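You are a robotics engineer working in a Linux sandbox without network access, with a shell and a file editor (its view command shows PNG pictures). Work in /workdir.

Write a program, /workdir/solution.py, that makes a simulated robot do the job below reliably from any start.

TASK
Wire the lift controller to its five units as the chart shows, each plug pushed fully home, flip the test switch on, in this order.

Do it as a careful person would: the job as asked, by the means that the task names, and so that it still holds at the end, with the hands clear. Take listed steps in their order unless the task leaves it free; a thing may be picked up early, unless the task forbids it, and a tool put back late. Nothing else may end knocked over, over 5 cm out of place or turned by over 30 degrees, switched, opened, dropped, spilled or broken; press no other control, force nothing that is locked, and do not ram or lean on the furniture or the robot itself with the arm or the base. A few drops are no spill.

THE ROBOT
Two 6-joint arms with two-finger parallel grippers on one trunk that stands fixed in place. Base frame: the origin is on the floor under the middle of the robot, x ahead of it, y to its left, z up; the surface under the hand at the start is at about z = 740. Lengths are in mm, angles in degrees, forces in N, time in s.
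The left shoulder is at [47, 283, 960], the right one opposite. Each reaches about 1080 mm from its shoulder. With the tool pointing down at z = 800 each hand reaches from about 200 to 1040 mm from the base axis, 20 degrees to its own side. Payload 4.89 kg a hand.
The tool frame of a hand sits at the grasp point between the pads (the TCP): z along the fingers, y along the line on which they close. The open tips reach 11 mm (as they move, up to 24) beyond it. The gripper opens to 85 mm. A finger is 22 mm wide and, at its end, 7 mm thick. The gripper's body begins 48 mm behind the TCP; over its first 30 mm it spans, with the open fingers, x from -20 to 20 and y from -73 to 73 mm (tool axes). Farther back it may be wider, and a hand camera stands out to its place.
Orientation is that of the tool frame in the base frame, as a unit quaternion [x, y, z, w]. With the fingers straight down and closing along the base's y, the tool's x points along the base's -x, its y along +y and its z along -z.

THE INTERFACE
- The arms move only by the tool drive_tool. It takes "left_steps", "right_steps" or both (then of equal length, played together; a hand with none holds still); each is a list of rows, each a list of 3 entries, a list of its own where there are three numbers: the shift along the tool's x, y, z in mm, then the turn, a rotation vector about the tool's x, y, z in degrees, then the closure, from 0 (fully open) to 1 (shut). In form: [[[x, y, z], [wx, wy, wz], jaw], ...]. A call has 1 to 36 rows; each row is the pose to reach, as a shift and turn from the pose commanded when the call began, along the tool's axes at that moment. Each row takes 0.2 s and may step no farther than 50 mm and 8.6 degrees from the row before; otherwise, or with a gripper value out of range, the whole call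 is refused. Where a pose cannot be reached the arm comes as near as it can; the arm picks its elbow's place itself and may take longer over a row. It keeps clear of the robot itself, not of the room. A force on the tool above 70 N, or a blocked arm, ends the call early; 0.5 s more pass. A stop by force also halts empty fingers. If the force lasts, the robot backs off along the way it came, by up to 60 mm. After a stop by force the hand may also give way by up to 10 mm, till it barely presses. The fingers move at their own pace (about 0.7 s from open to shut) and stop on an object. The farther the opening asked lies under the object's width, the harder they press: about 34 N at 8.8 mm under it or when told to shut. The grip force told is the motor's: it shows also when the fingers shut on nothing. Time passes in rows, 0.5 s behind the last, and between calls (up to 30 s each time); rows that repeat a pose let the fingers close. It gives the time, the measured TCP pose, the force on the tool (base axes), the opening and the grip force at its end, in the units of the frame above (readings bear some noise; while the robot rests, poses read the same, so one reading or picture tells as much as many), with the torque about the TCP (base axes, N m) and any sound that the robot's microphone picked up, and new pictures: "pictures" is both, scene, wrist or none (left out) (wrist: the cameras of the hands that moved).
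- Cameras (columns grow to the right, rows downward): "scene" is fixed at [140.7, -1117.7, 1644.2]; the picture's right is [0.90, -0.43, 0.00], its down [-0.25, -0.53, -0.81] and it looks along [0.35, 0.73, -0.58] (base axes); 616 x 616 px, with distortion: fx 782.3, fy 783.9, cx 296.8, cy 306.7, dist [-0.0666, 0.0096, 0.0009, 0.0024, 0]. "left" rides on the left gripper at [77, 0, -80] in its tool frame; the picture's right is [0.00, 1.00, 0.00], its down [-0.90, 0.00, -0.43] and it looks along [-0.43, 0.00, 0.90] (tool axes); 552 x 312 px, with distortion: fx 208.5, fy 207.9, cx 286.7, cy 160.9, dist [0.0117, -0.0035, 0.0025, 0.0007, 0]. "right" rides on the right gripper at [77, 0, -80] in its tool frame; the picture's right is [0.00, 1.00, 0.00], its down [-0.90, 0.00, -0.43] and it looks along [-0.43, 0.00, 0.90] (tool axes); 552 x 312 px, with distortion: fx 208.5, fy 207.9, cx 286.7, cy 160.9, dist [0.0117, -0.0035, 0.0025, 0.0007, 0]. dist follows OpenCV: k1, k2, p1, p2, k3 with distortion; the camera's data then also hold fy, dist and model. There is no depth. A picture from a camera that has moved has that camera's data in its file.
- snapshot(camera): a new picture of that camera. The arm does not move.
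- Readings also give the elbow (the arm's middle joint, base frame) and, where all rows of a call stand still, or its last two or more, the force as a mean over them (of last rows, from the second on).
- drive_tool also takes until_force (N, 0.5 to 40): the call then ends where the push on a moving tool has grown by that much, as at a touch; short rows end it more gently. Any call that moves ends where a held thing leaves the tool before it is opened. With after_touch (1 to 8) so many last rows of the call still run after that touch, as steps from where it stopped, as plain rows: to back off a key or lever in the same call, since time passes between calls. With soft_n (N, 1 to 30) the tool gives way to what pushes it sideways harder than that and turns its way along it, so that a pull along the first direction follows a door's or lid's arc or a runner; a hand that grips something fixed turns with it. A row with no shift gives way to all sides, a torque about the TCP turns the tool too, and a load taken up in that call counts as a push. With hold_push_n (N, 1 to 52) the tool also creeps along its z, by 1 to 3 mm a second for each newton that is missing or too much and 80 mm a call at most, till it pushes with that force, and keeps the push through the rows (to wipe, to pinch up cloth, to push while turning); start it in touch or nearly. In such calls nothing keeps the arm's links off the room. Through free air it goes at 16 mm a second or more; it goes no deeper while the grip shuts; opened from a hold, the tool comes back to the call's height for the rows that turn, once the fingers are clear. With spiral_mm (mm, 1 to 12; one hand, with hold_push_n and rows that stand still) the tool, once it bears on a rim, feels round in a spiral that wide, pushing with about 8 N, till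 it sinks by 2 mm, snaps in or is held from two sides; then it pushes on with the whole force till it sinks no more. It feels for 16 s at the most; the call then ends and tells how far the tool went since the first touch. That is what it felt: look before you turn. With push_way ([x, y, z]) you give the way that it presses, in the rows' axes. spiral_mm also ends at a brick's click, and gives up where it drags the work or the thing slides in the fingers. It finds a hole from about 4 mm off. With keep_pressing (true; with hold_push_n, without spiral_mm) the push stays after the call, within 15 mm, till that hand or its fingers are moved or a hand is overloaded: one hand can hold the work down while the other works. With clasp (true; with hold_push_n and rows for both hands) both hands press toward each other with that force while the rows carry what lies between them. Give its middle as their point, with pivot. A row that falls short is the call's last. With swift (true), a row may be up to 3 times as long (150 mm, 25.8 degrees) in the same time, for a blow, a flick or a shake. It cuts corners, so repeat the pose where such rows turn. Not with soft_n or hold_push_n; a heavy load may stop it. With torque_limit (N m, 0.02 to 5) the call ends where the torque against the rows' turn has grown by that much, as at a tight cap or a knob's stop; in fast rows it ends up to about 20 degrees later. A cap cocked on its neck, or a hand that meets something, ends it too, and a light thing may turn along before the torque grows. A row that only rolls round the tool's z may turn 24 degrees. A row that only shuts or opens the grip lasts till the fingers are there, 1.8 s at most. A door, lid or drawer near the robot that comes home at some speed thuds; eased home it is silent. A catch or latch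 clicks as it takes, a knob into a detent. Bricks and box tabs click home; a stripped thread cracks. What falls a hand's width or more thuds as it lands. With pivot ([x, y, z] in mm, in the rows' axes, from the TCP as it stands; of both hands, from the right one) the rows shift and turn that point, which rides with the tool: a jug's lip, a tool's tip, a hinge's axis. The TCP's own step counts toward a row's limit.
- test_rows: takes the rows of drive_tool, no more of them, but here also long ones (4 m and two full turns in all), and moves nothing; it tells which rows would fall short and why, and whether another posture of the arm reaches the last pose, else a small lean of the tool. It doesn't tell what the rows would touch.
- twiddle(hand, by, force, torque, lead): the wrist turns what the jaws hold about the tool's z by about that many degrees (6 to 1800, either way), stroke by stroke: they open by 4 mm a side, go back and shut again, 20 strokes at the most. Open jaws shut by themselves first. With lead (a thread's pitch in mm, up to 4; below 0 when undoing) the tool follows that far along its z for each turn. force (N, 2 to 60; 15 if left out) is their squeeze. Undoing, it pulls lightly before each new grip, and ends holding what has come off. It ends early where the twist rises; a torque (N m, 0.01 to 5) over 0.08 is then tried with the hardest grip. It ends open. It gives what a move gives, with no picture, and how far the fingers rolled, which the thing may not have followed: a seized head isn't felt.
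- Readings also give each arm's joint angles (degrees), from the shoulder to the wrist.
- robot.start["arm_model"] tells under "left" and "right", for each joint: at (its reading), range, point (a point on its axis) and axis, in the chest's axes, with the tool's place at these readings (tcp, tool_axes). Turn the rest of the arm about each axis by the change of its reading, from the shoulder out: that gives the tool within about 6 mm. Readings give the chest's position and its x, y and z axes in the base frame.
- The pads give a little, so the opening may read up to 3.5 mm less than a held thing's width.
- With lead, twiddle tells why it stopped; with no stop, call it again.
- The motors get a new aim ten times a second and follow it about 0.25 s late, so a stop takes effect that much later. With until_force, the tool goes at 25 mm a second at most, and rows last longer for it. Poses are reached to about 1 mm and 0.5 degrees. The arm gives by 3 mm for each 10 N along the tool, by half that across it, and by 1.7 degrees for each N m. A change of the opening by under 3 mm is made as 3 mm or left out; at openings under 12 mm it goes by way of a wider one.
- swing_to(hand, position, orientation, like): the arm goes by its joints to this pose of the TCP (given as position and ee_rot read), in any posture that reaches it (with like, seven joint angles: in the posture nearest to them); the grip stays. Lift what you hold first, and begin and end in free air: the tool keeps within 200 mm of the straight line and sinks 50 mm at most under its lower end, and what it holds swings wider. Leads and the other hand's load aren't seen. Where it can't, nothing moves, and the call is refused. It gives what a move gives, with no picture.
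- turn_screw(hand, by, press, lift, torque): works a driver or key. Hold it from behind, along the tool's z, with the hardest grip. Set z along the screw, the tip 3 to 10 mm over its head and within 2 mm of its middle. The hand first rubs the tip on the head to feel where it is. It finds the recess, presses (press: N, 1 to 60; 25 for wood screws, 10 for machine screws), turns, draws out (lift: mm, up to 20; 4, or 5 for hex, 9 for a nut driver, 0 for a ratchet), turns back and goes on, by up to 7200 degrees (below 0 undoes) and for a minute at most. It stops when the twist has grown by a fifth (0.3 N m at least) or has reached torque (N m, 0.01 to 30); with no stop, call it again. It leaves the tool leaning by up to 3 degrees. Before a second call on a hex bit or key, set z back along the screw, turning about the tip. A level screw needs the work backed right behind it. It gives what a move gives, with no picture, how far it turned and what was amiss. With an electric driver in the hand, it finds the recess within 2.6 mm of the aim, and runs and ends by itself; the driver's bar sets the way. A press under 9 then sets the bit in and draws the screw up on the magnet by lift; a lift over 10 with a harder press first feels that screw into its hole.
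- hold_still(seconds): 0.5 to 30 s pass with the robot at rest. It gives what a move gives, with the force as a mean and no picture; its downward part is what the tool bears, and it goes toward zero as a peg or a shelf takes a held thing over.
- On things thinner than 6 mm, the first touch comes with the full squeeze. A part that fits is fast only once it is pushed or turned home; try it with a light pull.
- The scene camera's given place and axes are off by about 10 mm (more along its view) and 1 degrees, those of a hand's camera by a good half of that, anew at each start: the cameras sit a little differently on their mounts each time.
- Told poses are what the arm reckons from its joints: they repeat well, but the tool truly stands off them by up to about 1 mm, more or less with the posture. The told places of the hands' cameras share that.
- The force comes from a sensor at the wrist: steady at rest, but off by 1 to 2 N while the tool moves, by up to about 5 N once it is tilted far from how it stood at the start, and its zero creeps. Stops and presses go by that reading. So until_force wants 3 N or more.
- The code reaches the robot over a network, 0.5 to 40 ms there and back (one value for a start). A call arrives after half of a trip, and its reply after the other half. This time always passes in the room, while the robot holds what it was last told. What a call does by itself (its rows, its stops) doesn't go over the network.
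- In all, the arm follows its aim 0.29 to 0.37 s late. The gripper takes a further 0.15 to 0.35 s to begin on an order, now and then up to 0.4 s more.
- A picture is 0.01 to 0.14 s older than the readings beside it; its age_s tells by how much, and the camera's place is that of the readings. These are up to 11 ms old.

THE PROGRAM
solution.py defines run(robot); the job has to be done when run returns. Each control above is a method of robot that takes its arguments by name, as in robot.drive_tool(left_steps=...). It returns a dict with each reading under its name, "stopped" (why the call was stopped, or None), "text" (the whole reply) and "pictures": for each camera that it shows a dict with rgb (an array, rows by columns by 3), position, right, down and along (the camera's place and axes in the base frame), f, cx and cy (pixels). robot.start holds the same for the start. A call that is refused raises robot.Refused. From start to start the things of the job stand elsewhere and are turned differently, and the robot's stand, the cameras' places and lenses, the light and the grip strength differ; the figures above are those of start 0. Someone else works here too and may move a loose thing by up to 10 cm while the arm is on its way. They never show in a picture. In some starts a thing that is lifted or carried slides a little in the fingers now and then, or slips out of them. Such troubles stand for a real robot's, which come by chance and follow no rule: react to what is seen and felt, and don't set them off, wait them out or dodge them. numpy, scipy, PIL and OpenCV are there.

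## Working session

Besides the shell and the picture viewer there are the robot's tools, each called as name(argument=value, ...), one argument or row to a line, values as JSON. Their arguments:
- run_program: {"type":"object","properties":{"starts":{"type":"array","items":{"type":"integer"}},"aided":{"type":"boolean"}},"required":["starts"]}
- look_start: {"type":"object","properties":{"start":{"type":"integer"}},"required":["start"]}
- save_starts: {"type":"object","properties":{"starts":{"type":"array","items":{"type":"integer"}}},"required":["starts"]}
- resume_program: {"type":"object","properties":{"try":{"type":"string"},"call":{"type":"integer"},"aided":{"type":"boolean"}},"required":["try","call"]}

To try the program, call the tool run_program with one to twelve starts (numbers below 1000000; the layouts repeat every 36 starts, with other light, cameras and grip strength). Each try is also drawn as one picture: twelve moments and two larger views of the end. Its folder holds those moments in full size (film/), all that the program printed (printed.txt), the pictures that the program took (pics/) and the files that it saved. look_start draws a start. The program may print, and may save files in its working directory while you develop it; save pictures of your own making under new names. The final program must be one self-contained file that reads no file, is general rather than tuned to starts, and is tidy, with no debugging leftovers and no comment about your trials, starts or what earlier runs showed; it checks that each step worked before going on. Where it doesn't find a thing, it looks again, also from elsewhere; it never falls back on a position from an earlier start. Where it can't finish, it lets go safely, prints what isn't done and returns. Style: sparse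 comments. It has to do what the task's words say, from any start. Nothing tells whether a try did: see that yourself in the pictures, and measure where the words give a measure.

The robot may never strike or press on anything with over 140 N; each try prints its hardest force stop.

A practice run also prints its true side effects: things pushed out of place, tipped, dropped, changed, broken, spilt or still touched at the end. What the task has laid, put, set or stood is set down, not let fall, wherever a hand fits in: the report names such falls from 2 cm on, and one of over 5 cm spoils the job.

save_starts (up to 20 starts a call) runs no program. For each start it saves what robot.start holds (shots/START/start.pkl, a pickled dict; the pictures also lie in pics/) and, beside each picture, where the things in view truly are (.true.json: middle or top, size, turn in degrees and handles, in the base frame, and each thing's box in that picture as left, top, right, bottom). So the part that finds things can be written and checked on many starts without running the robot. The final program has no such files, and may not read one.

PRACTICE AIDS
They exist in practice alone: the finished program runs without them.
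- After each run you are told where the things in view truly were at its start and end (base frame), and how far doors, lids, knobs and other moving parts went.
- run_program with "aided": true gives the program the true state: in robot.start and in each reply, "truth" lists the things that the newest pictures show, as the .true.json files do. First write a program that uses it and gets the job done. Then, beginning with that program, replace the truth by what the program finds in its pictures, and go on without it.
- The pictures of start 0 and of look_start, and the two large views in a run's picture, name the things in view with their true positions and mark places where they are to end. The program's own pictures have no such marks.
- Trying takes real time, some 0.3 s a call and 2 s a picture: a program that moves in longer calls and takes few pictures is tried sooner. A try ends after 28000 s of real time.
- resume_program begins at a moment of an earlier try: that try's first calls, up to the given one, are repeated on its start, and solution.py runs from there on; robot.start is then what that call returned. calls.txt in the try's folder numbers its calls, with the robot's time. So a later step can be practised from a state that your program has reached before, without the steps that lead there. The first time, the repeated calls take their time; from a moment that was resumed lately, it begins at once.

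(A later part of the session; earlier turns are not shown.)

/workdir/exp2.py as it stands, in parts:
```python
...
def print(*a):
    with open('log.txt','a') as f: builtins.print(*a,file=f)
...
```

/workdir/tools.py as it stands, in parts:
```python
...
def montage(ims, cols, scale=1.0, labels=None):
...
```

View /workdir/tmp/a.png

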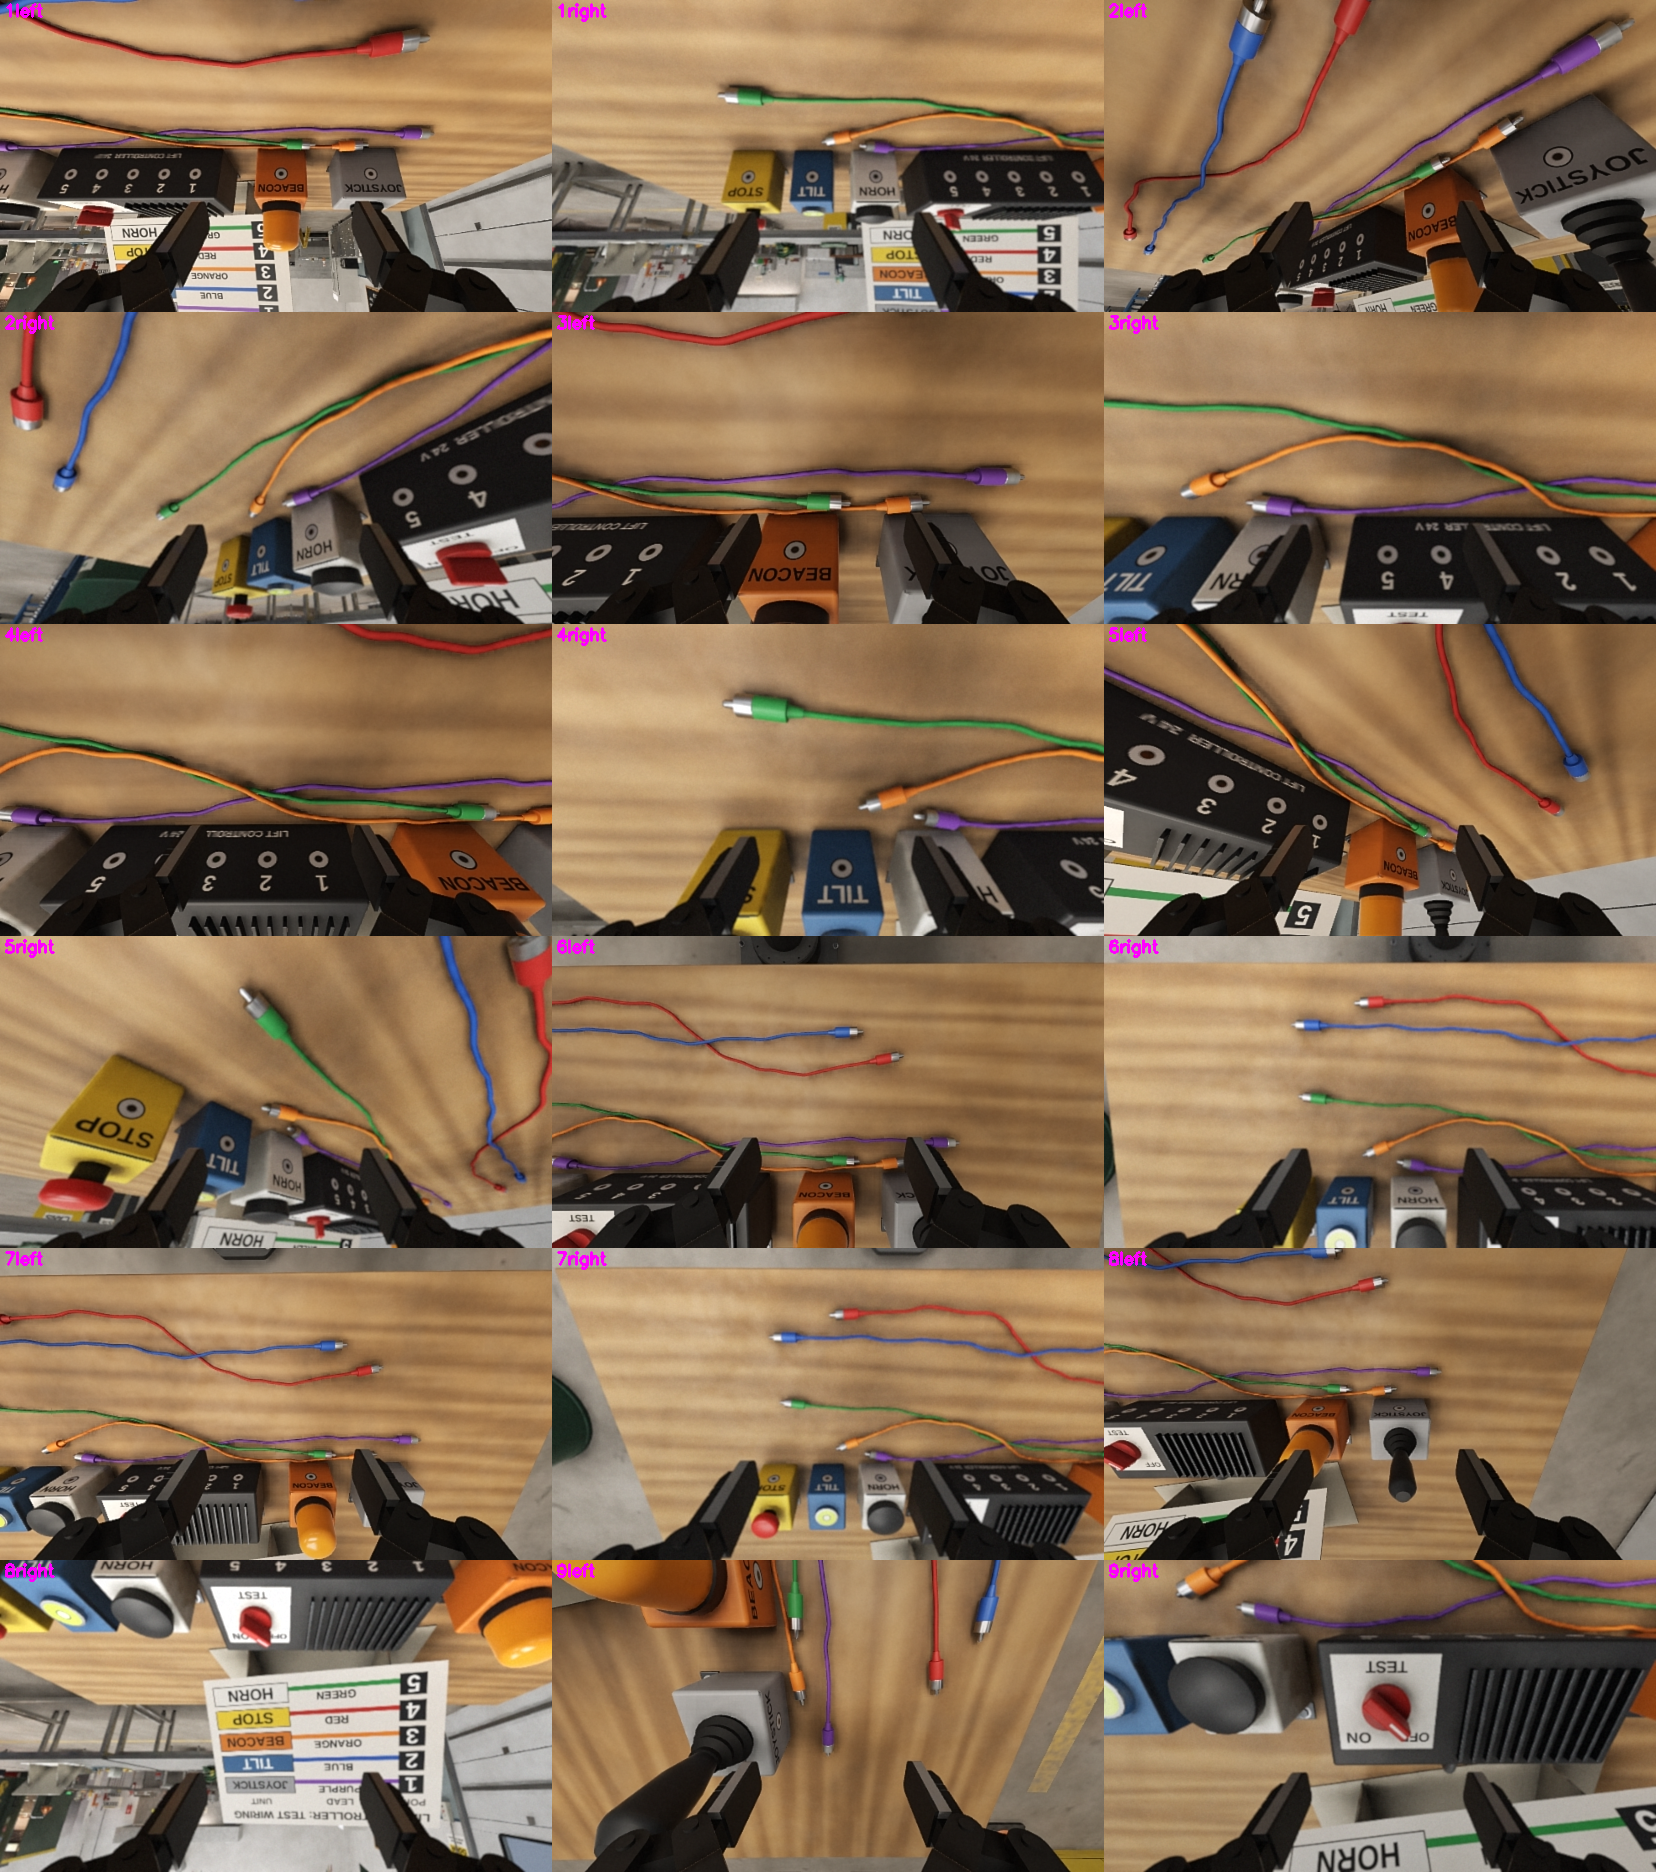

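```bash
cd /workdir; mkdir -p src; cat > src/00_head.py <<'E'
"""Wire the lift controller to its five units as the chart shows, then turn the test switch on."""
import itertools

import cv2
import numpy as np
from scipy import ndimage
from scipy.optimize import least_squares, linear_sum_assignment
from scipy.spatial.transform import Rotation

SIDES = ("left", "right")
UP = np.array([0.0, 0.0, 1.0])
TABLE_Z = 740.0
SOCKET_Z = TABLE_Z + 45.0


class Failed(Exception):
    """The job cannot be taken further."""


def heading(yaw):
    return np.array([np.cos(np.radians(yaw)), np.sin(np.radians(yaw)), 0.0])


def bearing(v):
    return float(np.degrees(np.arctan2(v[1], v[0])))


def wrap(angle):
    return (angle + 180.0) % 360.0 - 180.0


def unit(v):
    return v / max(np.linalg.norm(v), 1e-9)


def peaks(score, floor, size):
    """Rows and columns of the local maxima above a floor, best first."""
    top = (score >= cv2.dilate(score, np.ones((size, size), np.uint8))) & (score > floor)
    rows, cols = np.nonzero(top)
    order = np.argsort(-score[rows, cols])
    return list(zip(rows[order], cols[order]))


E
cat > src/10_view.py <<'E'
# ---------------------------------------------------------------- pictures

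class View:
    """One picture of a hand camera, with the camera's pose corrected for its mount."""

    def __init__(self, side, picture, mount=None):
        self.side = side
        self.rgb = np.asarray(picture["rgb"])[:, :, :3].astype(np.float32)
        self.told_position = np.array(picture["position"], float)
        self.told_axes = np.array([picture[k] for k in ("right", "down", "along")], float).T
        self.focal = np.array([picture["f"], picture.get("fy", picture["f"])], float)
        self.centre = np.array([picture["cx"], picture["cy"]], float)
        self.dist = np.array(picture.get("dist", np.zeros(5)), float)
        self.set_mount(np.zeros(6) if mount is None else mount)

    def set_mount(self, mount):
        self.position = self.told_position + self.told_axes @ mount[:3]
        self.axes = self.told_axes @ Rotation.from_rotvec(mount[3:], degrees=True).as_matrix()

    def project(self, points):
        q = (np.asarray(points, float) - self.position) @ self.axes
        depth = np.maximum(q[..., 2], 1e-3)
        x, y = np.clip(q[..., 0] / depth, -2, 2), np.clip(q[..., 1] / depth, -2, 2)
        k1, k2, p1, p2, k3 = self.dist
        r2 = x * x + y * y
        radial = np.clip(1 + r2 * (k1 + r2 * (k2 + r2 * k3)), 0.8, 1.2)
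        u = x * radial + 2 * p1 * x * y + p2 * (r2 + 2 * x * x)
        v = y * radial + p1 * (r2 + 2 * y * y) + 2 * p2 * x * y
        pixels = np.stack([u, v], -1) * self.focal + self.centre
        return np.where(q[..., 2:] > 5, pixels, -1000.0)

    def rays(self, pixels):
        pixels = np.asarray(pixels, float)
        matrix = np.array([[self.focal[0], 0, self.centre[0]], [0, self.focal[1], self.centre[1]], [0, 0, 1]])
        flat = cv2.undistortPoints(pixels.reshape(-1, 1, 2), matrix, self.dist).reshape(pixels.shape)
        return np.concatenate([flat, np.ones(flat.shape[:-1] + (1,))], -1) @ self.axes.T

    def on_plane(self, pixels, point, normal=UP):
        rays = self.rays(pixels)
        reach = (np.asarray(point, float) - self.position) @ normal / (rays @ normal)
        return self.position + rays * reach[..., None]

    def sample(self, points, image=None):
        """The picture (or an image of its size) at a 2-D array of points in space; 0 outside."""
        pixels = self.project(points).astype(np.float32)
        return cv2.remap(self.rgb if image is None else image, pixels, None, cv2.INTER_LINEAR)


def grid(origin, down, across, rows, cols):
    """Points of a plane: origin + rows * down + cols * across."""
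    return (np.asarray(origin, float) + np.asarray(rows, float)[:, None, None] * down
            + np.asarray(cols, float)[None, :, None] * across)


E
cat > src/20_sockets.py <<'E'
# ---------------------------------------------------------------- sockets

class Panel:
    """The upright plane in which the sockets lie; `way` is the direction that plugs go in."""

    def __init__(self, points):
        points = np.asarray(points)
        slope, offset = np.polyfit(points[:, 1], points[:, 0], 1)
        self.way = unit(np.array([1.0, -slope, 0.0]))
        self.left = np.cross(UP, self.way)
        self.yaw = bearing(self.way)
        self.origin = np.array([offset, 0.0, 0.0])
        self.height = float(np.median(points[:, 2]))

    def at(self, depth, along, z):
        return self.origin + depth * self.way + along * self.left + z * UP

    def depth(self, points):
        return (np.asarray(points) - self.origin) @ self.way

    def along(self, points):
        return (np.asarray(points) - self.origin) @ self.left


def rough_sockets(view):
    """Grey rings round a dark hole, placed by taking them to be at socket height."""
    smooth = cv2.GaussianBlur(view.rgb, (0, 0), 0.5)
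    grey = smooth.mean(2)
    tint = smooth.max(2) - smooth.min(2)
    xs = view.position[0] + 1 / np.arange(1 / 110, 1 / 560, -2.5e-5)
    points = grid([0, 0, SOCKET_Z], [1, 0, 0], [0, 1, 0], xs, view.position[1] + np.arange(-450, 450, 0.8))
    turns = np.radians(np.arange(0, 360, 36))
    shifts = 6.2 * np.stack([0 * turns, np.cos(turns), np.sin(turns)], 1)
    ring = np.array([view.sample(points + s, np.dstack([grey, tint])) for s in shifts])
    level = ring[..., 0].mean(0) + 10
    hole = view.sample(points, grey)
    score = (ring[..., 0].min(0) - hole - ring[..., 0].std(0) - 0.3 * ring[..., 1].mean(0)) / level
    return np.array([points[r, c] for r, c in peaks(score.astype(np.float32), 0.05, 15)]).reshape(-1, 3)


def rough_panel(points):
    """The longest row of ring candidates that runs across in front of the robot."""
    best = []
    for a, b in itertools.combinations(points[:40], 2):
        if abs(a[1] - b[1]) > 80 and abs(a[0] - b[0]) < 0.4 * abs(a[1] - b[1]):
            line = a[0] + (points[:, 1] - a[1]) * (b[0] - a[0]) / (b[1] - a[1])
            row = points[np.abs(points[:, 0] - line) < 7]
            if len(row) > len(best):
                best = row
    return best if len(best) >= 4 else None


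def rings_on(view, panel, span=16.0):
    """Pixels of the socket rings that show on the panel's plane."""
    step = 0.5
    middle = panel.along(view.position)
    points = grid(panel.at(0, middle, panel.height), UP, panel.left,
                  np.arange(-span - 10, span + 10.1, step), np.arange(-420, 420, step))
    strip = view.sample(points, view.rgb.mean(2))
    radius = np.hypot(*np.mgrid[-20:21, -20:21]) * step
    pattern = cv2.GaussianBlur(((radius > 3.4) & (radius < 9.0)).astype(np.float32), (0, 0), 2.0)
    score = cv2.matchTemplate(strip, pattern, cv2.TM_CCOEFF_NORMED, mask=(radius < 9.0).astype(np.float32))
    score = np.where(np.isfinite(score) & (score < 1.001), score, 0).astype(np.float32)
    found = []
    for r, c in peaks(score, 0.8, 21):
        if not (0 < r < score.shape[0] - 1 and 0 < c < score.shape[1] - 1):
            continue
        patch = strip[r:r + 41, c:c + 41]
        if patch[radius < 9].min() <= 0 or patch[radius < 2].mean() > 0.75 * patch[abs(radius - 6) < 1].mean():
            continue
        dr, dc = (0.5 * (a - b) / min(a - 2 * score[r, c] + b, -1e-9)
                  for a, b in ((score[r - 1, c], score[r + 1, c]), (score[r, c - 1], score[r, c + 1])))
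        spot = points[r + 20, c + 20] + step * (dr * UP + dc * panel.left)
        if unit(spot - view.position) @ panel.way > 0.4:
            found.append(view.project(spot))
    return np.array(found).reshape(-1, 2)


def adjust(views, sightings, sockets):
    """Fit the sockets and both cameras' mounts to all sightings (view, socket, pixel)."""
    count = len(sockets)
    seen = [[(s, px) for v, s, px in sightings if v == k] for k in range(len(views))]
    seen = [(np.array([s for s, _ in row], int), np.array([px for _, px in row]).reshape(-1, 2)) for row in seen]

    def errors(x):
        mounts, spots = x[:12].reshape(2, 6), x[12:12 + 3 * count].reshape(-1, 3)
        sway = x[12 + 3 * count:].reshape(-1, 3)
        panel = Panel(spots)
        out = [(mounts / [5, 5, 5, 0.6, 0.6, 0.6]).ravel(), sway.ravel() / 0.3,
               panel.depth(spots) / 0.5, (spots[:, 2] - spots[:, 2].mean()) / 0.3, (spots - sockets).ravel() / 50]
        for view, shift, (index, pixels) in zip(views, sway, seen):
            view.set_mount(mounts[SIDES.index(view.side)])
            miss = (view.project(spots[index] - shift) - pixels).ravel() / 0.2
            out.append(miss / (1 + (miss / 3) ** 2) ** 0.25)
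        return np.concatenate(out)

    x = least_squares(errors, np.concatenate([np.zeros(12), sockets.ravel(), np.zeros(3 * len(views))]),
                      method="lm", max_nfev=3000).x
    errors(x)
    return x[12:12 + 3 * count].reshape(-1, 3), dict(zip(SIDES, x[:12].reshape(2, 6)))


def survey_sockets(views, panel):
    """All sockets from left to right, and the mounts of the cameras."""
    sockets, mounts = np.zeros((0, 3)), None
    for slant, gate in ((0.72, 14.0), (0.4, 9.0), (0.4, 4.0)):
        marks = []
        for k, view in enumerate(views):
            for pixel in rings_on(view, panel, gate + 4):
                spot = view.on_plane(pixel, panel.origin, panel.way)
                if abs(unit((spot - view.position) * [1, 1, 0]) @ panel.way) > slant:
                    marks.append((panel.along(spot), k, pixel))
        marks.sort(key=lambda m: -m[0])
        cuts = [0] + [i for i in range(1, len(marks)) if marks[i - 1][0] - marks[i][0] > gate] + [len(marks)]
        groups = [marks[a:b] for a, b in zip(cuts, cuts[1:]) if b - a >= 2]
        if len(groups) < 4:
            return sockets, mounts
        sockets = np.array([panel.at(0, np.median([m[0] for m in g]), panel.height) for g in groups])
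        sockets, mounts = adjust(views, [(k, s, px) for s, g in enumerate(groups) for _, k, px in g], sockets)
        panel = Panel(sockets)
    return sockets, mounts


E
cat > dev.py <<'E'
import glob, pickle, json, time, numpy as np, cv2
from tools import montage
np.set_printoptions(precision=2,suppress=True,linewidth=170)
def load(g):
    for f in sorted(glob.glob('src/*.py')): exec(compile(open(f).read(),f,'exec'),g)
def things(r):
    T=r.get('truth',[]); return T['things'] if isinstance(T,dict) else T
E
cat > t1.py <<'E'
from dev import *
load(globals())
for d in sorted(glob.glob('runs/007*')):
    L=pickle.load(open(d+'/log.pkl','rb'))
    sw=[t for t in things(L[0]) if t['name']=='test switch'][0]['centre']
    t=time.time()
    V=[View(s,L[k]['pictures'][s]) for k in range(1,6) for s in SIDES]
    rows=[]
    for v in V[:2]:
        c=rough_sockets(v); r=rough_panel(c); rows.append(r)
        print('  ',len(c),None if r is None else (len(r),np.median(r,0)-[sw[0]-50,0,0]))
    rows=[r for r in rows if r is not None]
    panel=Panel(np.vstack(rows))
    t1=time.time()
    S,M=survey_sockets(V,panel)
    print(d,len(S),'t',t1-t,time.time()-t1,M); print((S-[sw[0]-50,sw[1]+75,785]).T)
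    pickle.dump((S,M),open(d+'/cal.pkl','wb'))
E
python3 t1.py
```

```text
   26 (8, array([ -4.14,  17.1 , 785.  ]))
   11 (8, array([   4.06, -118.6 ,  785.  ]))
runs/007_start0 10 t 0.4858849048614502 2.2779951095581055 {'left': array([ 2.31, -0.16,  2.68, -0.17, -0.05, -0.11]), 'right': array([ 2.92,  0.62,  1.26,  0.41,  0.07, -0.27])}
[[  -0.58   -0.82   -0.75   -0.73   -0.72   -0.7    -0.68   -0.72   -0.73   -0.95]
 [ 345.5   215.35   90.19   45.17    0.16  -44.88  -89.94 -195.1  -285.25 -375.45]
 [  -0.25   -0.29   -0.39   -0.42   -0.46   -0.47   -0.44   -0.47   -0.44   -0.44]]
   14 (9, array([ 13.93,  87.5 , 785.  ]))
   11 (8, array([ -3.78,  37.4 , 785.  ]))
runs/007_start11 10 t 0.4253675937652588 2.27547025680542 {'left': array([ 4.04,  0.65,  6.35,  0.78,  0.12, -0.25]), 'right': array([ 1.58, -3.91,  8.26, -0.59, -0.16,  0.26])}
[[  -0.95   -1.03   -1.19   -1.19   -1.19   -1.07   -1.08   -1.16   -1.18   -1.49]
 [ 345.07  214.88   89.87   44.87   -0.05  -45.1   -90.13 -195.22 -285.08 -375.02]
 [  -0.72   -0.63   -0.59   -0.65   -0.73   -0.72   -0.73   -0.73   -0.74   -0.64]]
   12 (8, array([  5.03,  66.9 , 785.  ]))
   11 (8, array([  8.32, -66.7 , 785.  ]))
runs/007_start24 10 t 0.38898158073425293 2.442312240600586 {'left': array([ 4.56,  0.15, -7.76,  0.47, -0.29,  0.33]), 'right': array([ 2.  , -4.26,  0.38,  0.01,  0.34,  0.11])}
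[[   0.12   -0.01   -0.18   -0.18   -0.15   -0.1    -0.2    -0.47   -0.47   -0.65]
 [ 345.42  215.38   90.4    45.44    0.52  -44.41  -89.43 -194.42 -284.44 -374.48]
 [  -1.06   -1.09   -1.02   -1.03   -1.07   -1.15   -1.11   -1.14   -1.1    -1.17]]
   27 (10, array([ -3.66, 128.7 , 785.  ]))
   9 (6, array([ -4.44, -55.8 , 785.  ]))
runs/007_start29 10 t 0.3816952705383301 2.361614227294922 {'left': array([ 2.29,  0.69, -8.42,  0.  , -0.79,  0.09]), 'right': array([  2.29,  -0.16, -10.41,  -0.09,   0.32,   0.11])}
[[   0.95    0.47    0.     -0.13   -0.19   -0.27   -0.32   -0.66   -0.77   -1.19]
 [ 345.34  215.11   90.06   45.1     0.15  -44.77  -89.76 -194.7  -284.55 -374.23]
 [  -0.54   -0.59   -0.51   -0.45   -0.47   -0.51   -0.56   -0.6    -0.57   -0.51]]
   12 (7, array([ 22.63, -14.9 , 785.  ]))
   8 (8, array([   0.25, -115.6 ,  785.  ]))
runs/007_start31 10 t 0.4030749797821045 2.2956771850585938 {'left': array([-3.56, -5.73, -4.92,  0.33,  0.24, -0.18]), 'right': array([ 0.69,  0.3 ,  2.37,  0.35, -0.27,  0.87])}
[[  -0.73   -0.53   -0.44   -0.39   -0.4    -0.46   -0.25   -0.01    0.05   -0.19]
 [ 344.18  214.37   89.42   44.38   -0.63  -45.66  -90.62 -195.72 -285.65 -375.41]
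 [   0.06   -0.05   -0.16   -0.2    -0.14   -0.1    -0.21   -0.21   -0.23    0.03]]
   11 (7, array([ 11.36, -13.6 , 785.  ]))
   14 (9, array([   6.67, -131.7 ,  785.  ]))
runs/007_start51 10 t 0.4927237033843994 2.3906280994415283 {'left': array([-0.1 , -5.57,  4.75, -0.16, -0.23, -0.43]), 'right': array([-1.32, -0.32,  2.03,  0.1 , -0.52, -0.55])}
[[  -1.22   -1.02   -0.61   -0.47   -0.47   -0.31   -0.15    0.03    0.27    0.38]
 [ 345.24  215.51   90.65   45.7     0.72  -44.23  -89.17 -194.11 -284.14 -374.31]
 [  -0.48   -0.51   -0.63   -0.66   -0.64   -0.64   -0.65   -0.65   -0.74   -0.65]]
```

```bash
cd /workdir; cat > t2.py <<'E'
from dev import *
load(globals())
img=np.full((700,900,3),255,np.uint8)
def lc(p,w):
    p=(np.asarray(p,float)+6)/(w+6); l=np.log(p); return np.stack([l[...,0]-l[...,1], l[...,2]-l[...,1]],-1)
def dot(q,c):
    for a,b in q.reshape(-1,2): cv2.circle(img,(int(450+a*200),int(450-b*200)),1,c,-1)
COL={'red':(0,0,255),'blue':(255,0,0),'green':(0,160,0),'orange':(0,140,255),'purple':(200,0,160)}
for d in sorted(glob.glob('runs/007*')):
    L=pickle.load(open(d+'/log.pkl','rb')); S,M=pickle.load(open(d+'/cal.pkl','rb'))
    for k in (3,4,6,7):
      for s in SIDES:
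        v=View(s,L[k]['pictures'][s],M[s]); X=S[0,0]
        W=v.sample(grid([X,0,740],[1,0,0],[0,1,0],np.arange(-300,-70,7),v.position[1]+np.arange(-250,250,7))).reshape(-1,3); W=W[W.min(1)>0]
        w=np.median(W,0)
        out=''
        for t in things(L[k]):
            if 'plug' in t['name']:
                c=np.array(t['centre']); lead=[u for u in things(L[k]) if u['name']==t['name'].replace('plug','lead')]
                if not lead: continue
                C=np.array(lead[0]['corners']); e=C[np.argmin(np.linalg.norm(C-c,axis=1))]
                if np.linalg.norm(e-c)>27: continue
                h=unit(c-e); px=v.project(c)
                if not(10<px[0]<540 and 10<px[1]<195): continue
                p=v.sample(grid(c,h,np.cross(UP,h),np.arange(-13,-2,2),np.arange(-5,5.1,2.5)))
                dot(lc(p,w),COL[t['name'].split()[0]]); out+=f" {t['name'][:3]}{np.median(p.reshape(-1,3),0).round().astype(int)}"
        dot(lc(W[::10],w),(120,120,120))
        if k==7: print(d[-7:],k,s,w.round(),out)
for k in range(-2,3): cv2.line(img,(450+k*200,0),(450+k*200,700),(200,200,200)); cv2.line(img,(0,450+k*200),(900,450+k*200),(200,200,200))
cv2.imwrite('tmp/a.png',img)
W=[]
for f in glob.glob('shots/*/start.pkl'):
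    r=pickle.load(open(f,'rb'))
    for s in SIDES:
        v=View(s,r['pictures'][s]); w=v.sample(grid([600,0,740],[1,0,0],[0,1,0],np.arange(0,150,7),v.position[1]+np.arange(-200,200,7))).reshape(-1,3); W.append(np.median(w,0))
W=np.array(W); print(W.min(0),W.max(0),np.median(W,0)); l=np.log(W); print((l[:,0]-l[:,1]).std(),(l[:,2]-l[:,1]).std(), np.ptp(l[:,0]-l[:,1]),np.ptp(l[:,2]-l[:,1]))
E
python3 t2.py
```

```text
_start0 7 left [180. 149. 112.]  red[220  74  71] blu[ 55 103 203] gre[ 95 194 119] pur[117  78 157] pur[131  82 167]
_start0 7 right [188. 151. 106.]  red[214  74  65] blu[ 59 101 185] gre[ 64 149  77] ora[249 174  83] pur[139  87 181]
start11 7 left [166. 130.  91.]  red[164  56  44] blu[ 51  86 160] blu[ 58  81 137] gre[ 83 161  89] ora[207 127  47] pur[130  76 165]
start11 7 right [187. 140.  90.]  red[208  61  50] blu[ 62  88 158] gre[ 88 159  85]
start24 7 left [179. 138.  96.]  red[180  51  43] blu[ 58  98 175] pur[122  69 152]
start24 7 right [177. 141. 101.]  red[196  63  57] blu[ 73 112 191] gre[ 98 159  94]
start29 7 left [144. 124.  95.]  red[178  72  71] blu[ 59 103 184] gre[ 52 128  70] ora[161  98  48] ora[192 125  52] pur[100  63 149]
start29 7 right [183. 150. 115.]  red[204  83  82] blu[ 98 136 216] gre[ 76 156  89] ora[250 176  91]
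start31 7 left [137. 106.  77.]  red[173  50  46] blu[ 45  80 162] gre[ 67 133  79] ora[157  82  39] ora[190 104  41] pur[ 85  51 116] pur[ 92  52 131]
start31 7 right [164. 130.  93.]  red[190  66  59] blu[ 61  94 177] gre[ 56 144  72] gre[ 62 135  75] ora[239 134  54] pur[116  69 165]
start51 7 left [142. 106.  76.]  red[191  61  56] blu[ 46  74 147] blu[ 52  72 130] gre[ 62 128  70] ora[170  88  40] pur[ 93  53 123] pur[104  60 130]
start51 7 right [132. 100.  71.]  red[161  53  48] blu[ 35  60 125] gre[ 52 133  67] gre[ 60 120  67] ora[187 101  38] pur[103  61 141]
[131.45 103.69  74.49] [219.02 177.85 132.33] [169.73 133.94  96.32]
0.03755393 0.04051041 0.17323399 0.20200157
```

View /workdir/tmp/a.png

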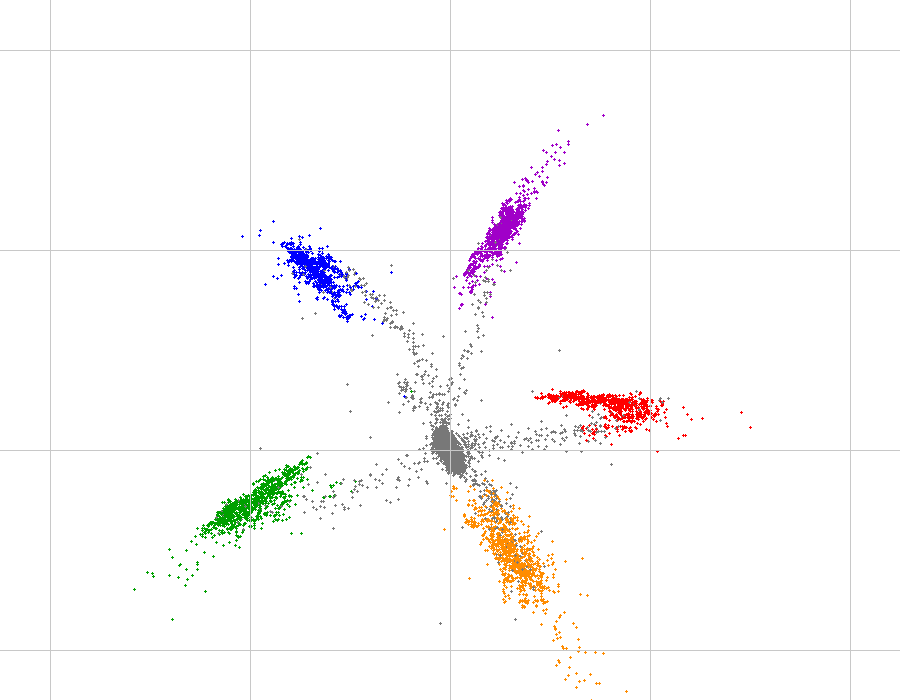

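```bash
cd /workdir; cat > t3.py <<'E'
from dev import *
load(globals())
d='runs/007_start24'
L=pickle.load(open(d+'/log.pkl','rb')); S,M=pickle.load(open(d+'/cal.pkl','rb'))
X,Y=765,0
def V(k,s): return View(s,L[k]['pictures'][s],M[s])
ys=np.arange(420,-440,-0.5)
def face(v,x): return v.sample(grid([x,Y,0],UP,[0,1,0],np.arange(930,730,-.5),ys))
a=np.where((ys>-120)[None,:,None],face(V(1,'left'),X),face(V(1,'right'),X))
def ticks(a,v0):
    a=np.ascontiguousarray(a[:,:,::-1].astype(np.uint8))
    for y in range(-400,401,50):
        c=int((420-y)*2); cv2.line(a,(c,0),(c,a.shape[0]),(255,255,0),1) if y%100==0 else None; cv2.putText(a,str(y),(c,12),0,.45,(255,0,255),1)
    for r in range(40,a.shape[0],40): cv2.line(a,(0,r),(12,r),(255,255,0)); cv2.line(a,(1700,r),(1720,r),(255,255,0)); cv2.putText(a,str(v0-r//2),(12,r+4),0,.45,(255,0,255),1)
    return a
def top(v): return v.sample(grid([X,Y,821],[1,0,0],[0,1,0],np.arange(130,-20,-.5),ys))
b=np.where((ys>30)[None,:,None],top(V(8,'left')),top(V(9,'right')))
v=V(9,'left'); c=v.sample(grid([0,345,0],UP,[1,0,0],np.arange(930,730,-1),np.arange(720,900,1.)))
v=V(9,'right'); k=v.sample(grid([815,-75,828],[1,0,0],[0,1,0],np.arange(40,-40,-.2),np.arange(40,-40,-.2)))
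v=V(3,'right'); k2=v.sample(grid([815,-75,828],UP,[0,1,0],np.arange(40,-40,-.2),np.arange(40,-40,-.2)))
v=V(1,'left'); k3=v.sample(grid([815,-75,828],UP,[0,1,0],np.arange(40,-40,-.2),np.arange(40,-40,-.2)))
v=V(8,'right'); k4=v.sample(grid([815,-75,828],[1,0,0],[0,1,0],np.arange(40,-40,-.2),np.arange(40,-40,-.2)))
low=np.zeros((400,1720,3),np.uint8); low[:,:400]=k[:,:,::-1]; low[:,400:800]=k4[:,:,::-1]; low[:,800:1200]=k3[:,:,::-1]; low[:,1200:1560]=cv2.resize(c,None,fx=2,fy=2)[:,:,::-1]
cv2.imwrite('tmp/a.png',cv2.resize(np.vstack([ticks(a,930),ticks(b,130),low]),None,fx=.85,fy=.85,interpolation=cv2.INTER_AREA))
print(V(1,'left').position,V(1,'right').position,V(9,'right').position,V(8,'right').position,V(9,'left').position)
E
python3 t3.py
```

```text
[482.59 225.05 895.04] [ 487.46 -247.9   888.48] [754.62 -72.68 977.16] [ 622.94  -38.61 1018.05] [701.08 250.87 986.78]
```

View /workdir/tmp/a.png

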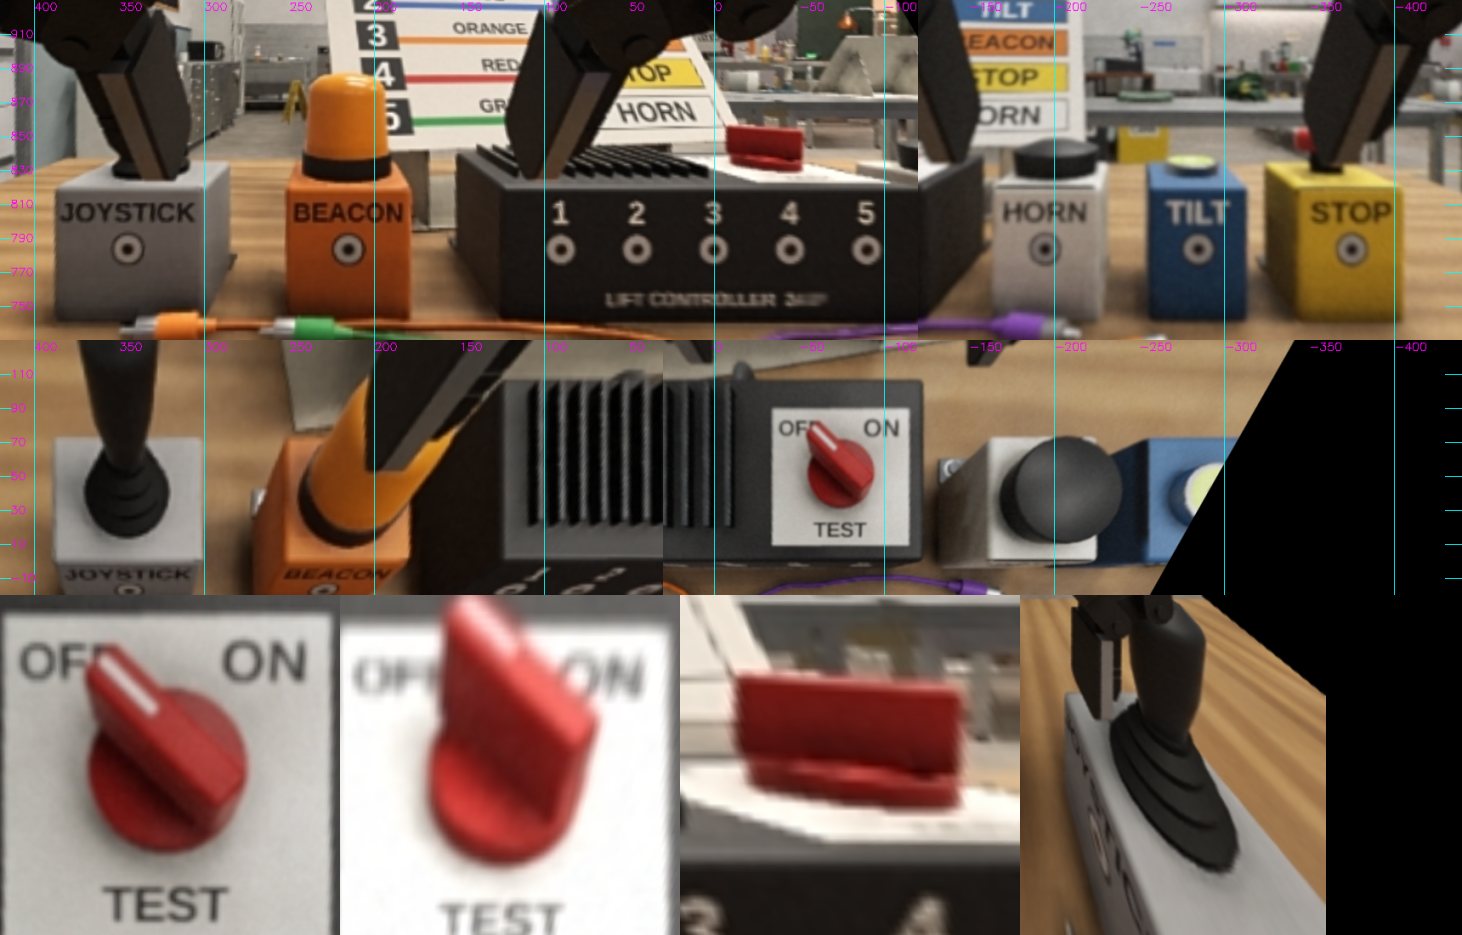

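```bash
cd /workdir; cat > src/30_station.py <<'E'
# ---------------------------------------------------------------- colours, chart and units

# Colours are log ratios (red/green, blue/green) against the table's wood, which cancels a camera's cast.
LEAD_COLOURS = {"red": (0.80, 0.17), "purple": (0.26, 1.10), "blue": (-0.66, 0.92),
                "green": (-1.00, -0.28), "orange": (0.34, -0.52)}
LEAD_RAMPS = {"red": (0.2, 0.62), "purple": (0.38, 0.82), "blue": (0.5, 0.9),
              "green": (0.25, 0.72), "orange": (0.15, 0.45)}
NEUTRAL = np.array([-0.23, 0.31])
# Each kind of unit: colour of its box and brightness against the others, half width, height of what it carries.
UNIT_KINDS = {"JOYSTICK": ((-0.2, 0.31), -0.1, 43, 185), "BEACON": ((0.55, -0.6), 0.3, 36, 147),
              "HORN": ((-0.18, 0.25), 0.4, 30, 105), "TILT": ((-0.9, 0.65), -0.4, 29, 92),
              "STOP": ((-0.05, -1.2), 0.3, 31, 118)}
BOX_TOP = TABLE_Z + 82.0


def chroma(rgb, wood):
    ratio = np.log((rgb + 6.0) / (wood * 130.0 / wood[1] + 6.0))
    return np.stack([ratio[..., 0] - ratio[..., 1], ratio[..., 2] - ratio[..., 1]], -1).astype(np.float32)


def wood_colour(view, panel):
    middle = panel.along(view.position)
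    pixels = view.sample(grid(panel.at(0, middle, TABLE_Z), panel.way, panel.left,
                              np.arange(-290, -50, 4), np.arange(-220, 220, 4))).reshape(-1, 3)
    return np.median(pixels[pixels.min(1) > 15], axis=0)


def lead_shares(rgb, wood):
    """For each lead colour, how much each pixel shows of it (0 to 1)."""
    tint = chroma(rgb, wood)
    size = np.maximum(np.linalg.norm(tint, axis=-1), 1e-6)
    lit = np.clip((rgb.max(-1) - 28) / 20, 0, 1)
    shares = {}
    for name, colour in LEAD_COLOURS.items():
        amount = tint @ unit(np.array(colour, np.float32))
        low, high = LEAD_RAMPS[name]
        in_hue = np.clip((amount / size - 0.86) / 0.06, 0, 1)
        shares[name] = (np.clip((amount - low) / (high - low), 0, 1) * in_hue * lit).astype(np.float32)
    return shares


def name_units(colours, wood):
    """The kind of unit that each of five colours stands for, or None if one fits no kind."""
    colours = np.array(colours, float)
    bright = np.log(colours.max(1) + 6)
    names = list(UNIT_KINDS)
    tint = chroma(colours, wood) - NEUTRAL
    model = np.array([UNIT_KINDS[n][0] for n in names]) - NEUTRAL
    tint, model = (t / np.maximum(np.linalg.norm(t, axis=1, keepdims=True), 0.5) for t in (tint, model))
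    off_hue = np.linalg.norm(tint[:, None] - model[None], axis=2)
    off_bright = (bright - bright.mean())[:, None] - np.array([UNIT_KINDS[n][1] for n in names])
    rows, cols = linear_sum_assignment(off_hue ** 2 + off_bright ** 2)
    return [names[c] for c in cols] if off_hue[rows, cols].max() < 0.7 else None


def read_chart(view, wood):
    """The chart's rows from the top, as (lead colour, unit): a coloured line that ends at a coloured label."""
    rgb = cv2.GaussianBlur(view.rgb, (0, 0), 0.5)
    tint = chroma(rgb, wood)
    paper = (np.linalg.norm(tint - NEUTRAL, axis=2) < 0.16) & (rgb.mean(2) > 0.9 * np.median(rgb.mean(2)))
    lines = []
    for name, colour in LEAD_COLOURS.items():
        hue = unit(np.array(colour) - NEUTRAL)
        amount = (tint - NEUTRAL) @ hue
        mask = (amount > 0.3) & (amount > 0.93 * np.linalg.norm(tint - NEUTRAL, axis=2))
        thick = cv2.morphologyEx(mask.astype(np.uint8), cv2.MORPH_OPEN, np.ones((10, 3), np.uint8))
        thin = mask & (thick == 0) & ndimage.binary_dilation(paper, np.ones((9, 1)))
        labels, count = ndimage.label(thin)
        options = []
        for k in np.argsort(-np.bincount(labels.ravel())[1:])[:6] + 1 if count else []:
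            pixels = np.argwhere(labels == k)[:, ::-1].astype(float)
            if len(pixels) < 60:
                continue
            middle = np.median(pixels, axis=0)
            way = np.linalg.svd(pixels - middle, full_matrices=False)[2][0]
            way *= np.sign(way[0])
            side = np.array([-way[1], way[0]])
            run = (pixels - middle)[np.abs((pixels - middle) @ side) < 3] @ way
            if len(run) < 0.6 * len(pixels) or np.ptp(run) < 35 or way[0] < 0.8:
                continue
            line = middle + np.linspace(run.min(), run.max(), 30)[:, None] * way
            beside = [ndimage.map_coordinates(paper, (line + d * side).T[::-1], order=0).mean() for d in (-5, 5)]
            if min(beside) > 0.3 and max(beside) > 0.6:
                options.append((np.ptp(run), name, line, way))
        if not options:
            return None
        lines.append(max(options, key=lambda o: o[0]))
    # The hand camera hangs upside down: the chart's top row is the picture's lowest, its labels lie to the left.
    lines.sort(key=lambda o: -o[2][-1, 1])
    starts = np.array([o[2][-1] for o in lines])
    steps = np.linalg.norm(np.diff(starts, axis=0), axis=1)
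    length = np.median([o[0] for o in lines])
    if steps.max() > 1.6 * steps.min():
        return None
    labels = []
    for size, _, line, way in lines:
        if size < 0.7 * length:
            return None
        spots = (line[-1] - way * np.linspace(1.12, 1.6, 30)[:, None, None] * min(size, 1.08 * length)
                 + np.array([-way[1], way[0]]) * np.linspace(-0.33, 0.33, 12)[:, None] * steps.mean())
        labels.append(np.median(cv2.remap(rgb, spots.astype(np.float32), None, cv2.INTER_LINEAR), axis=(0, 1)))
    units = name_units(labels, wood)
    return units and [(line[1], name) for line, name in zip(lines, units)]


class Station:
    """The controller and the units: their sockets, and the boxes that hands have to keep out of."""

    def __init__(self, sockets, views, wood):
        self.panel = panel = Panel(sockets)
        steps = np.abs(np.diff(panel.along(sockets)))
        first = int(np.argmin([steps[k:k + 4].sum() for k in range(len(steps) - 3)]))
        self.ports = sockets[first:first + 5]
        others = np.delete(sockets, range(first, first + 5), axis=0)
        colours = [self.face_colour(s, views, wood) for s in others]
        names = name_units(colours, wood[SIDES[0]])
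        self.units = dict(zip(names, others)) if names else {}
        self.middle = float(panel.along(self.ports[2]))
        # along from, along to, depth from, depth to, top
        self.boxes = [(self.middle - 125, self.middle + 125, 0, 106, BOX_TOP),
                      (self.middle - 100, self.middle - 50, 25, 75, BOX_TOP + 27)]
        for name, socket in self.units.items():
            along, (_, _, half, height) = float(panel.along(socket)), UNIT_KINDS[name]
            self.boxes += [(along - half, along + half, 0, 72, BOX_TOP),
                           (along - 27, along + 27, 9, 63, TABLE_Z + height)]

    def face_colour(self, socket, views, wood):
        seen = []
        for view in views:
            patch = view.sample(grid(socket, UP, self.panel.left, np.arange(-24, -12, 2), np.arange(-20, 21, 2)))
            if patch.max(2).min() > 12 and unit(socket - view.position) @ self.panel.way > 0.5:
                balance = wood[SIDES[0]] / wood[view.side] * wood[view.side][1] / wood[SIDES[0]][1]
                seen.append(np.median(patch, axis=(0, 1)) * balance * 130 / wood[view.side][1])
        return np.median(seen, axis=0) if seen else np.zeros(3)

    def hidden(self, view):
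        """Mask of the pixels that show a unit or the controller."""
        mask = np.zeros(view.rgb.shape[:2], np.uint8)
        for a0, a1, d0, d1, top in self.boxes:
            bottom = TABLE_Z if top == BOX_TOP else BOX_TOP
            corners = [self.panel.at(d, a, z) for a in np.linspace(a0 - 2, a1 + 2, 6)
                       for d in (d0 - 1.5, d1 + 2) for z in np.linspace(bottom, top + 2, 4)]
            pixels = view.project(corners)
            pixels = pixels[pixels[:, 0] > -999]
            if len(pixels) > 2:
                cv2.fillConvexPoly(mask, cv2.convexHull(np.round(pixels).astype(np.int32)), 1)
        return mask > 0

    def clearance(self, points, extra=()):
        """Distance of points from the nearest box; below 0 inside one."""
        boxes = np.array(list(self.boxes) + list(extra), float)
        along, depth, z = (v[..., None] for v in (self.panel.along(points), self.panel.depth(points), points[..., 2]))
        out = np.stack([np.maximum(boxes[:, 0] - along, along - boxes[:, 1]),
                        np.maximum(boxes[:, 2] - depth, depth - boxes[:, 3]), z - boxes[:, 4]])
        return (np.linalg.norm(np.maximum(out, 0), axis=0) + np.minimum(out.max(0), 0)).min(-1)


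E
cat > t4.py <<'E'
from dev import *
load(globals())
ims=[]
for d in sorted(glob.glob('runs/007*')):
    L=pickle.load(open(d+'/log.pkl','rb')); S,M=pickle.load(open(d+'/cal.pkl','rb'))
    def V(k,s): return View(s,L[k]['pictures'][s],M[s])
    P=Panel(S); wood={s:wood_colour(V(7,s),P) for s in SIDES}
    vs=[V(k,s) for k in range(1,6) for s in SIDES]
    st=Station(S,vs,wood); print(d,list(st.units))
    cs=np.array([st.face_colour(s,vs,wood) for s in st.units.values()]); b=np.log(cs.max(1)+6); print('  ',chroma(cs,wood['left']).ravel(), b-b.mean())
    t=time.time(); print('  ',read_chart(V(8,'right'),wood['right']),time.time()-t)
    ims.append(V(8,'right').rgb[:,:,::-1].astype(np.uint8))
cv2.imwrite('tmp/a.png',montage(ims,3,.8))
E
python3 t4.py
```

```text
runs/007_start0 ['JOYSTICK', 'BEACON', 'HORN', 'TILT', 'STOP']
   [-0.14  0.24  0.56 -0.58 -0.12  0.19 -0.56  0.61  0.07 -1.  ] [-0.25  0.12  0.25 -0.42  0.29]
   [('purple', 'JOYSTICK'), ('blue', 'TILT'), ('orange', 'BEACON'), ('red', 'STOP'), ('green', 'HORN')] 0.0902409553527832
runs/007_start11 ['JOYSTICK', 'BEACON', 'HORN', 'TILT', 'STOP']
   [-0.14  0.24  0.55 -0.5  -0.13  0.22 -0.57  0.63  0.07 -0.88] [-0.26  0.13  0.3  -0.48  0.31]
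   [('purple', 'JOYSTICK'), ('blue', 'TILT'), ('orange', 'BEACON'), ('red', 'STOP'), ('green', 'HORN')] 0.05469179153442383
runs/007_start24 ['JOYSTICK', 'BEACON', 'HORN', 'TILT', 'STOP']
   [-0.13  0.27  0.55 -0.57 -0.11  0.24 -0.59  0.63  0.08 -0.93] [-0.26  0.09  0.27 -0.49  0.39]
   None 0.05614113807678223
runs/007_start29 ['JOYSTICK', 'BEACON', 'HORN', 'TILT', 'STOP']
   [-0.12  0.22  0.57 -0.62 -0.11  0.17 -0.57  0.59  0.08 -1.  ] [-0.26  0.3   0.2  -0.43  0.19]
   [('purple', 'JOYSTICK'), ('blue', 'TILT'), ('orange', 'BEACON'), ('red', 'STOP'), ('green', 'HORN')] 0.05320382118225098
runs/007_start31 ['JOYSTICK', 'BEACON', 'HORN', 'TILT', 'STOP']
   [-0.18  0.25  0.54 -0.56 -0.14  0.18 -0.59  0.62  0.06 -0.94] [-0.24  0.16  0.25 -0.49  0.32]
   None 0.05469083786010742
runs/007_start51 ['JOYSTICK', 'BEACON', 'HORN', 'TILT', 'STOP']
   [-0.14  0.24  0.57 -0.55 -0.16  0.22 -0.61  0.64  0.06 -1.02] [-0.34  0.12  0.3  -0.48  0.39]
   None 0.06496167182922363
```

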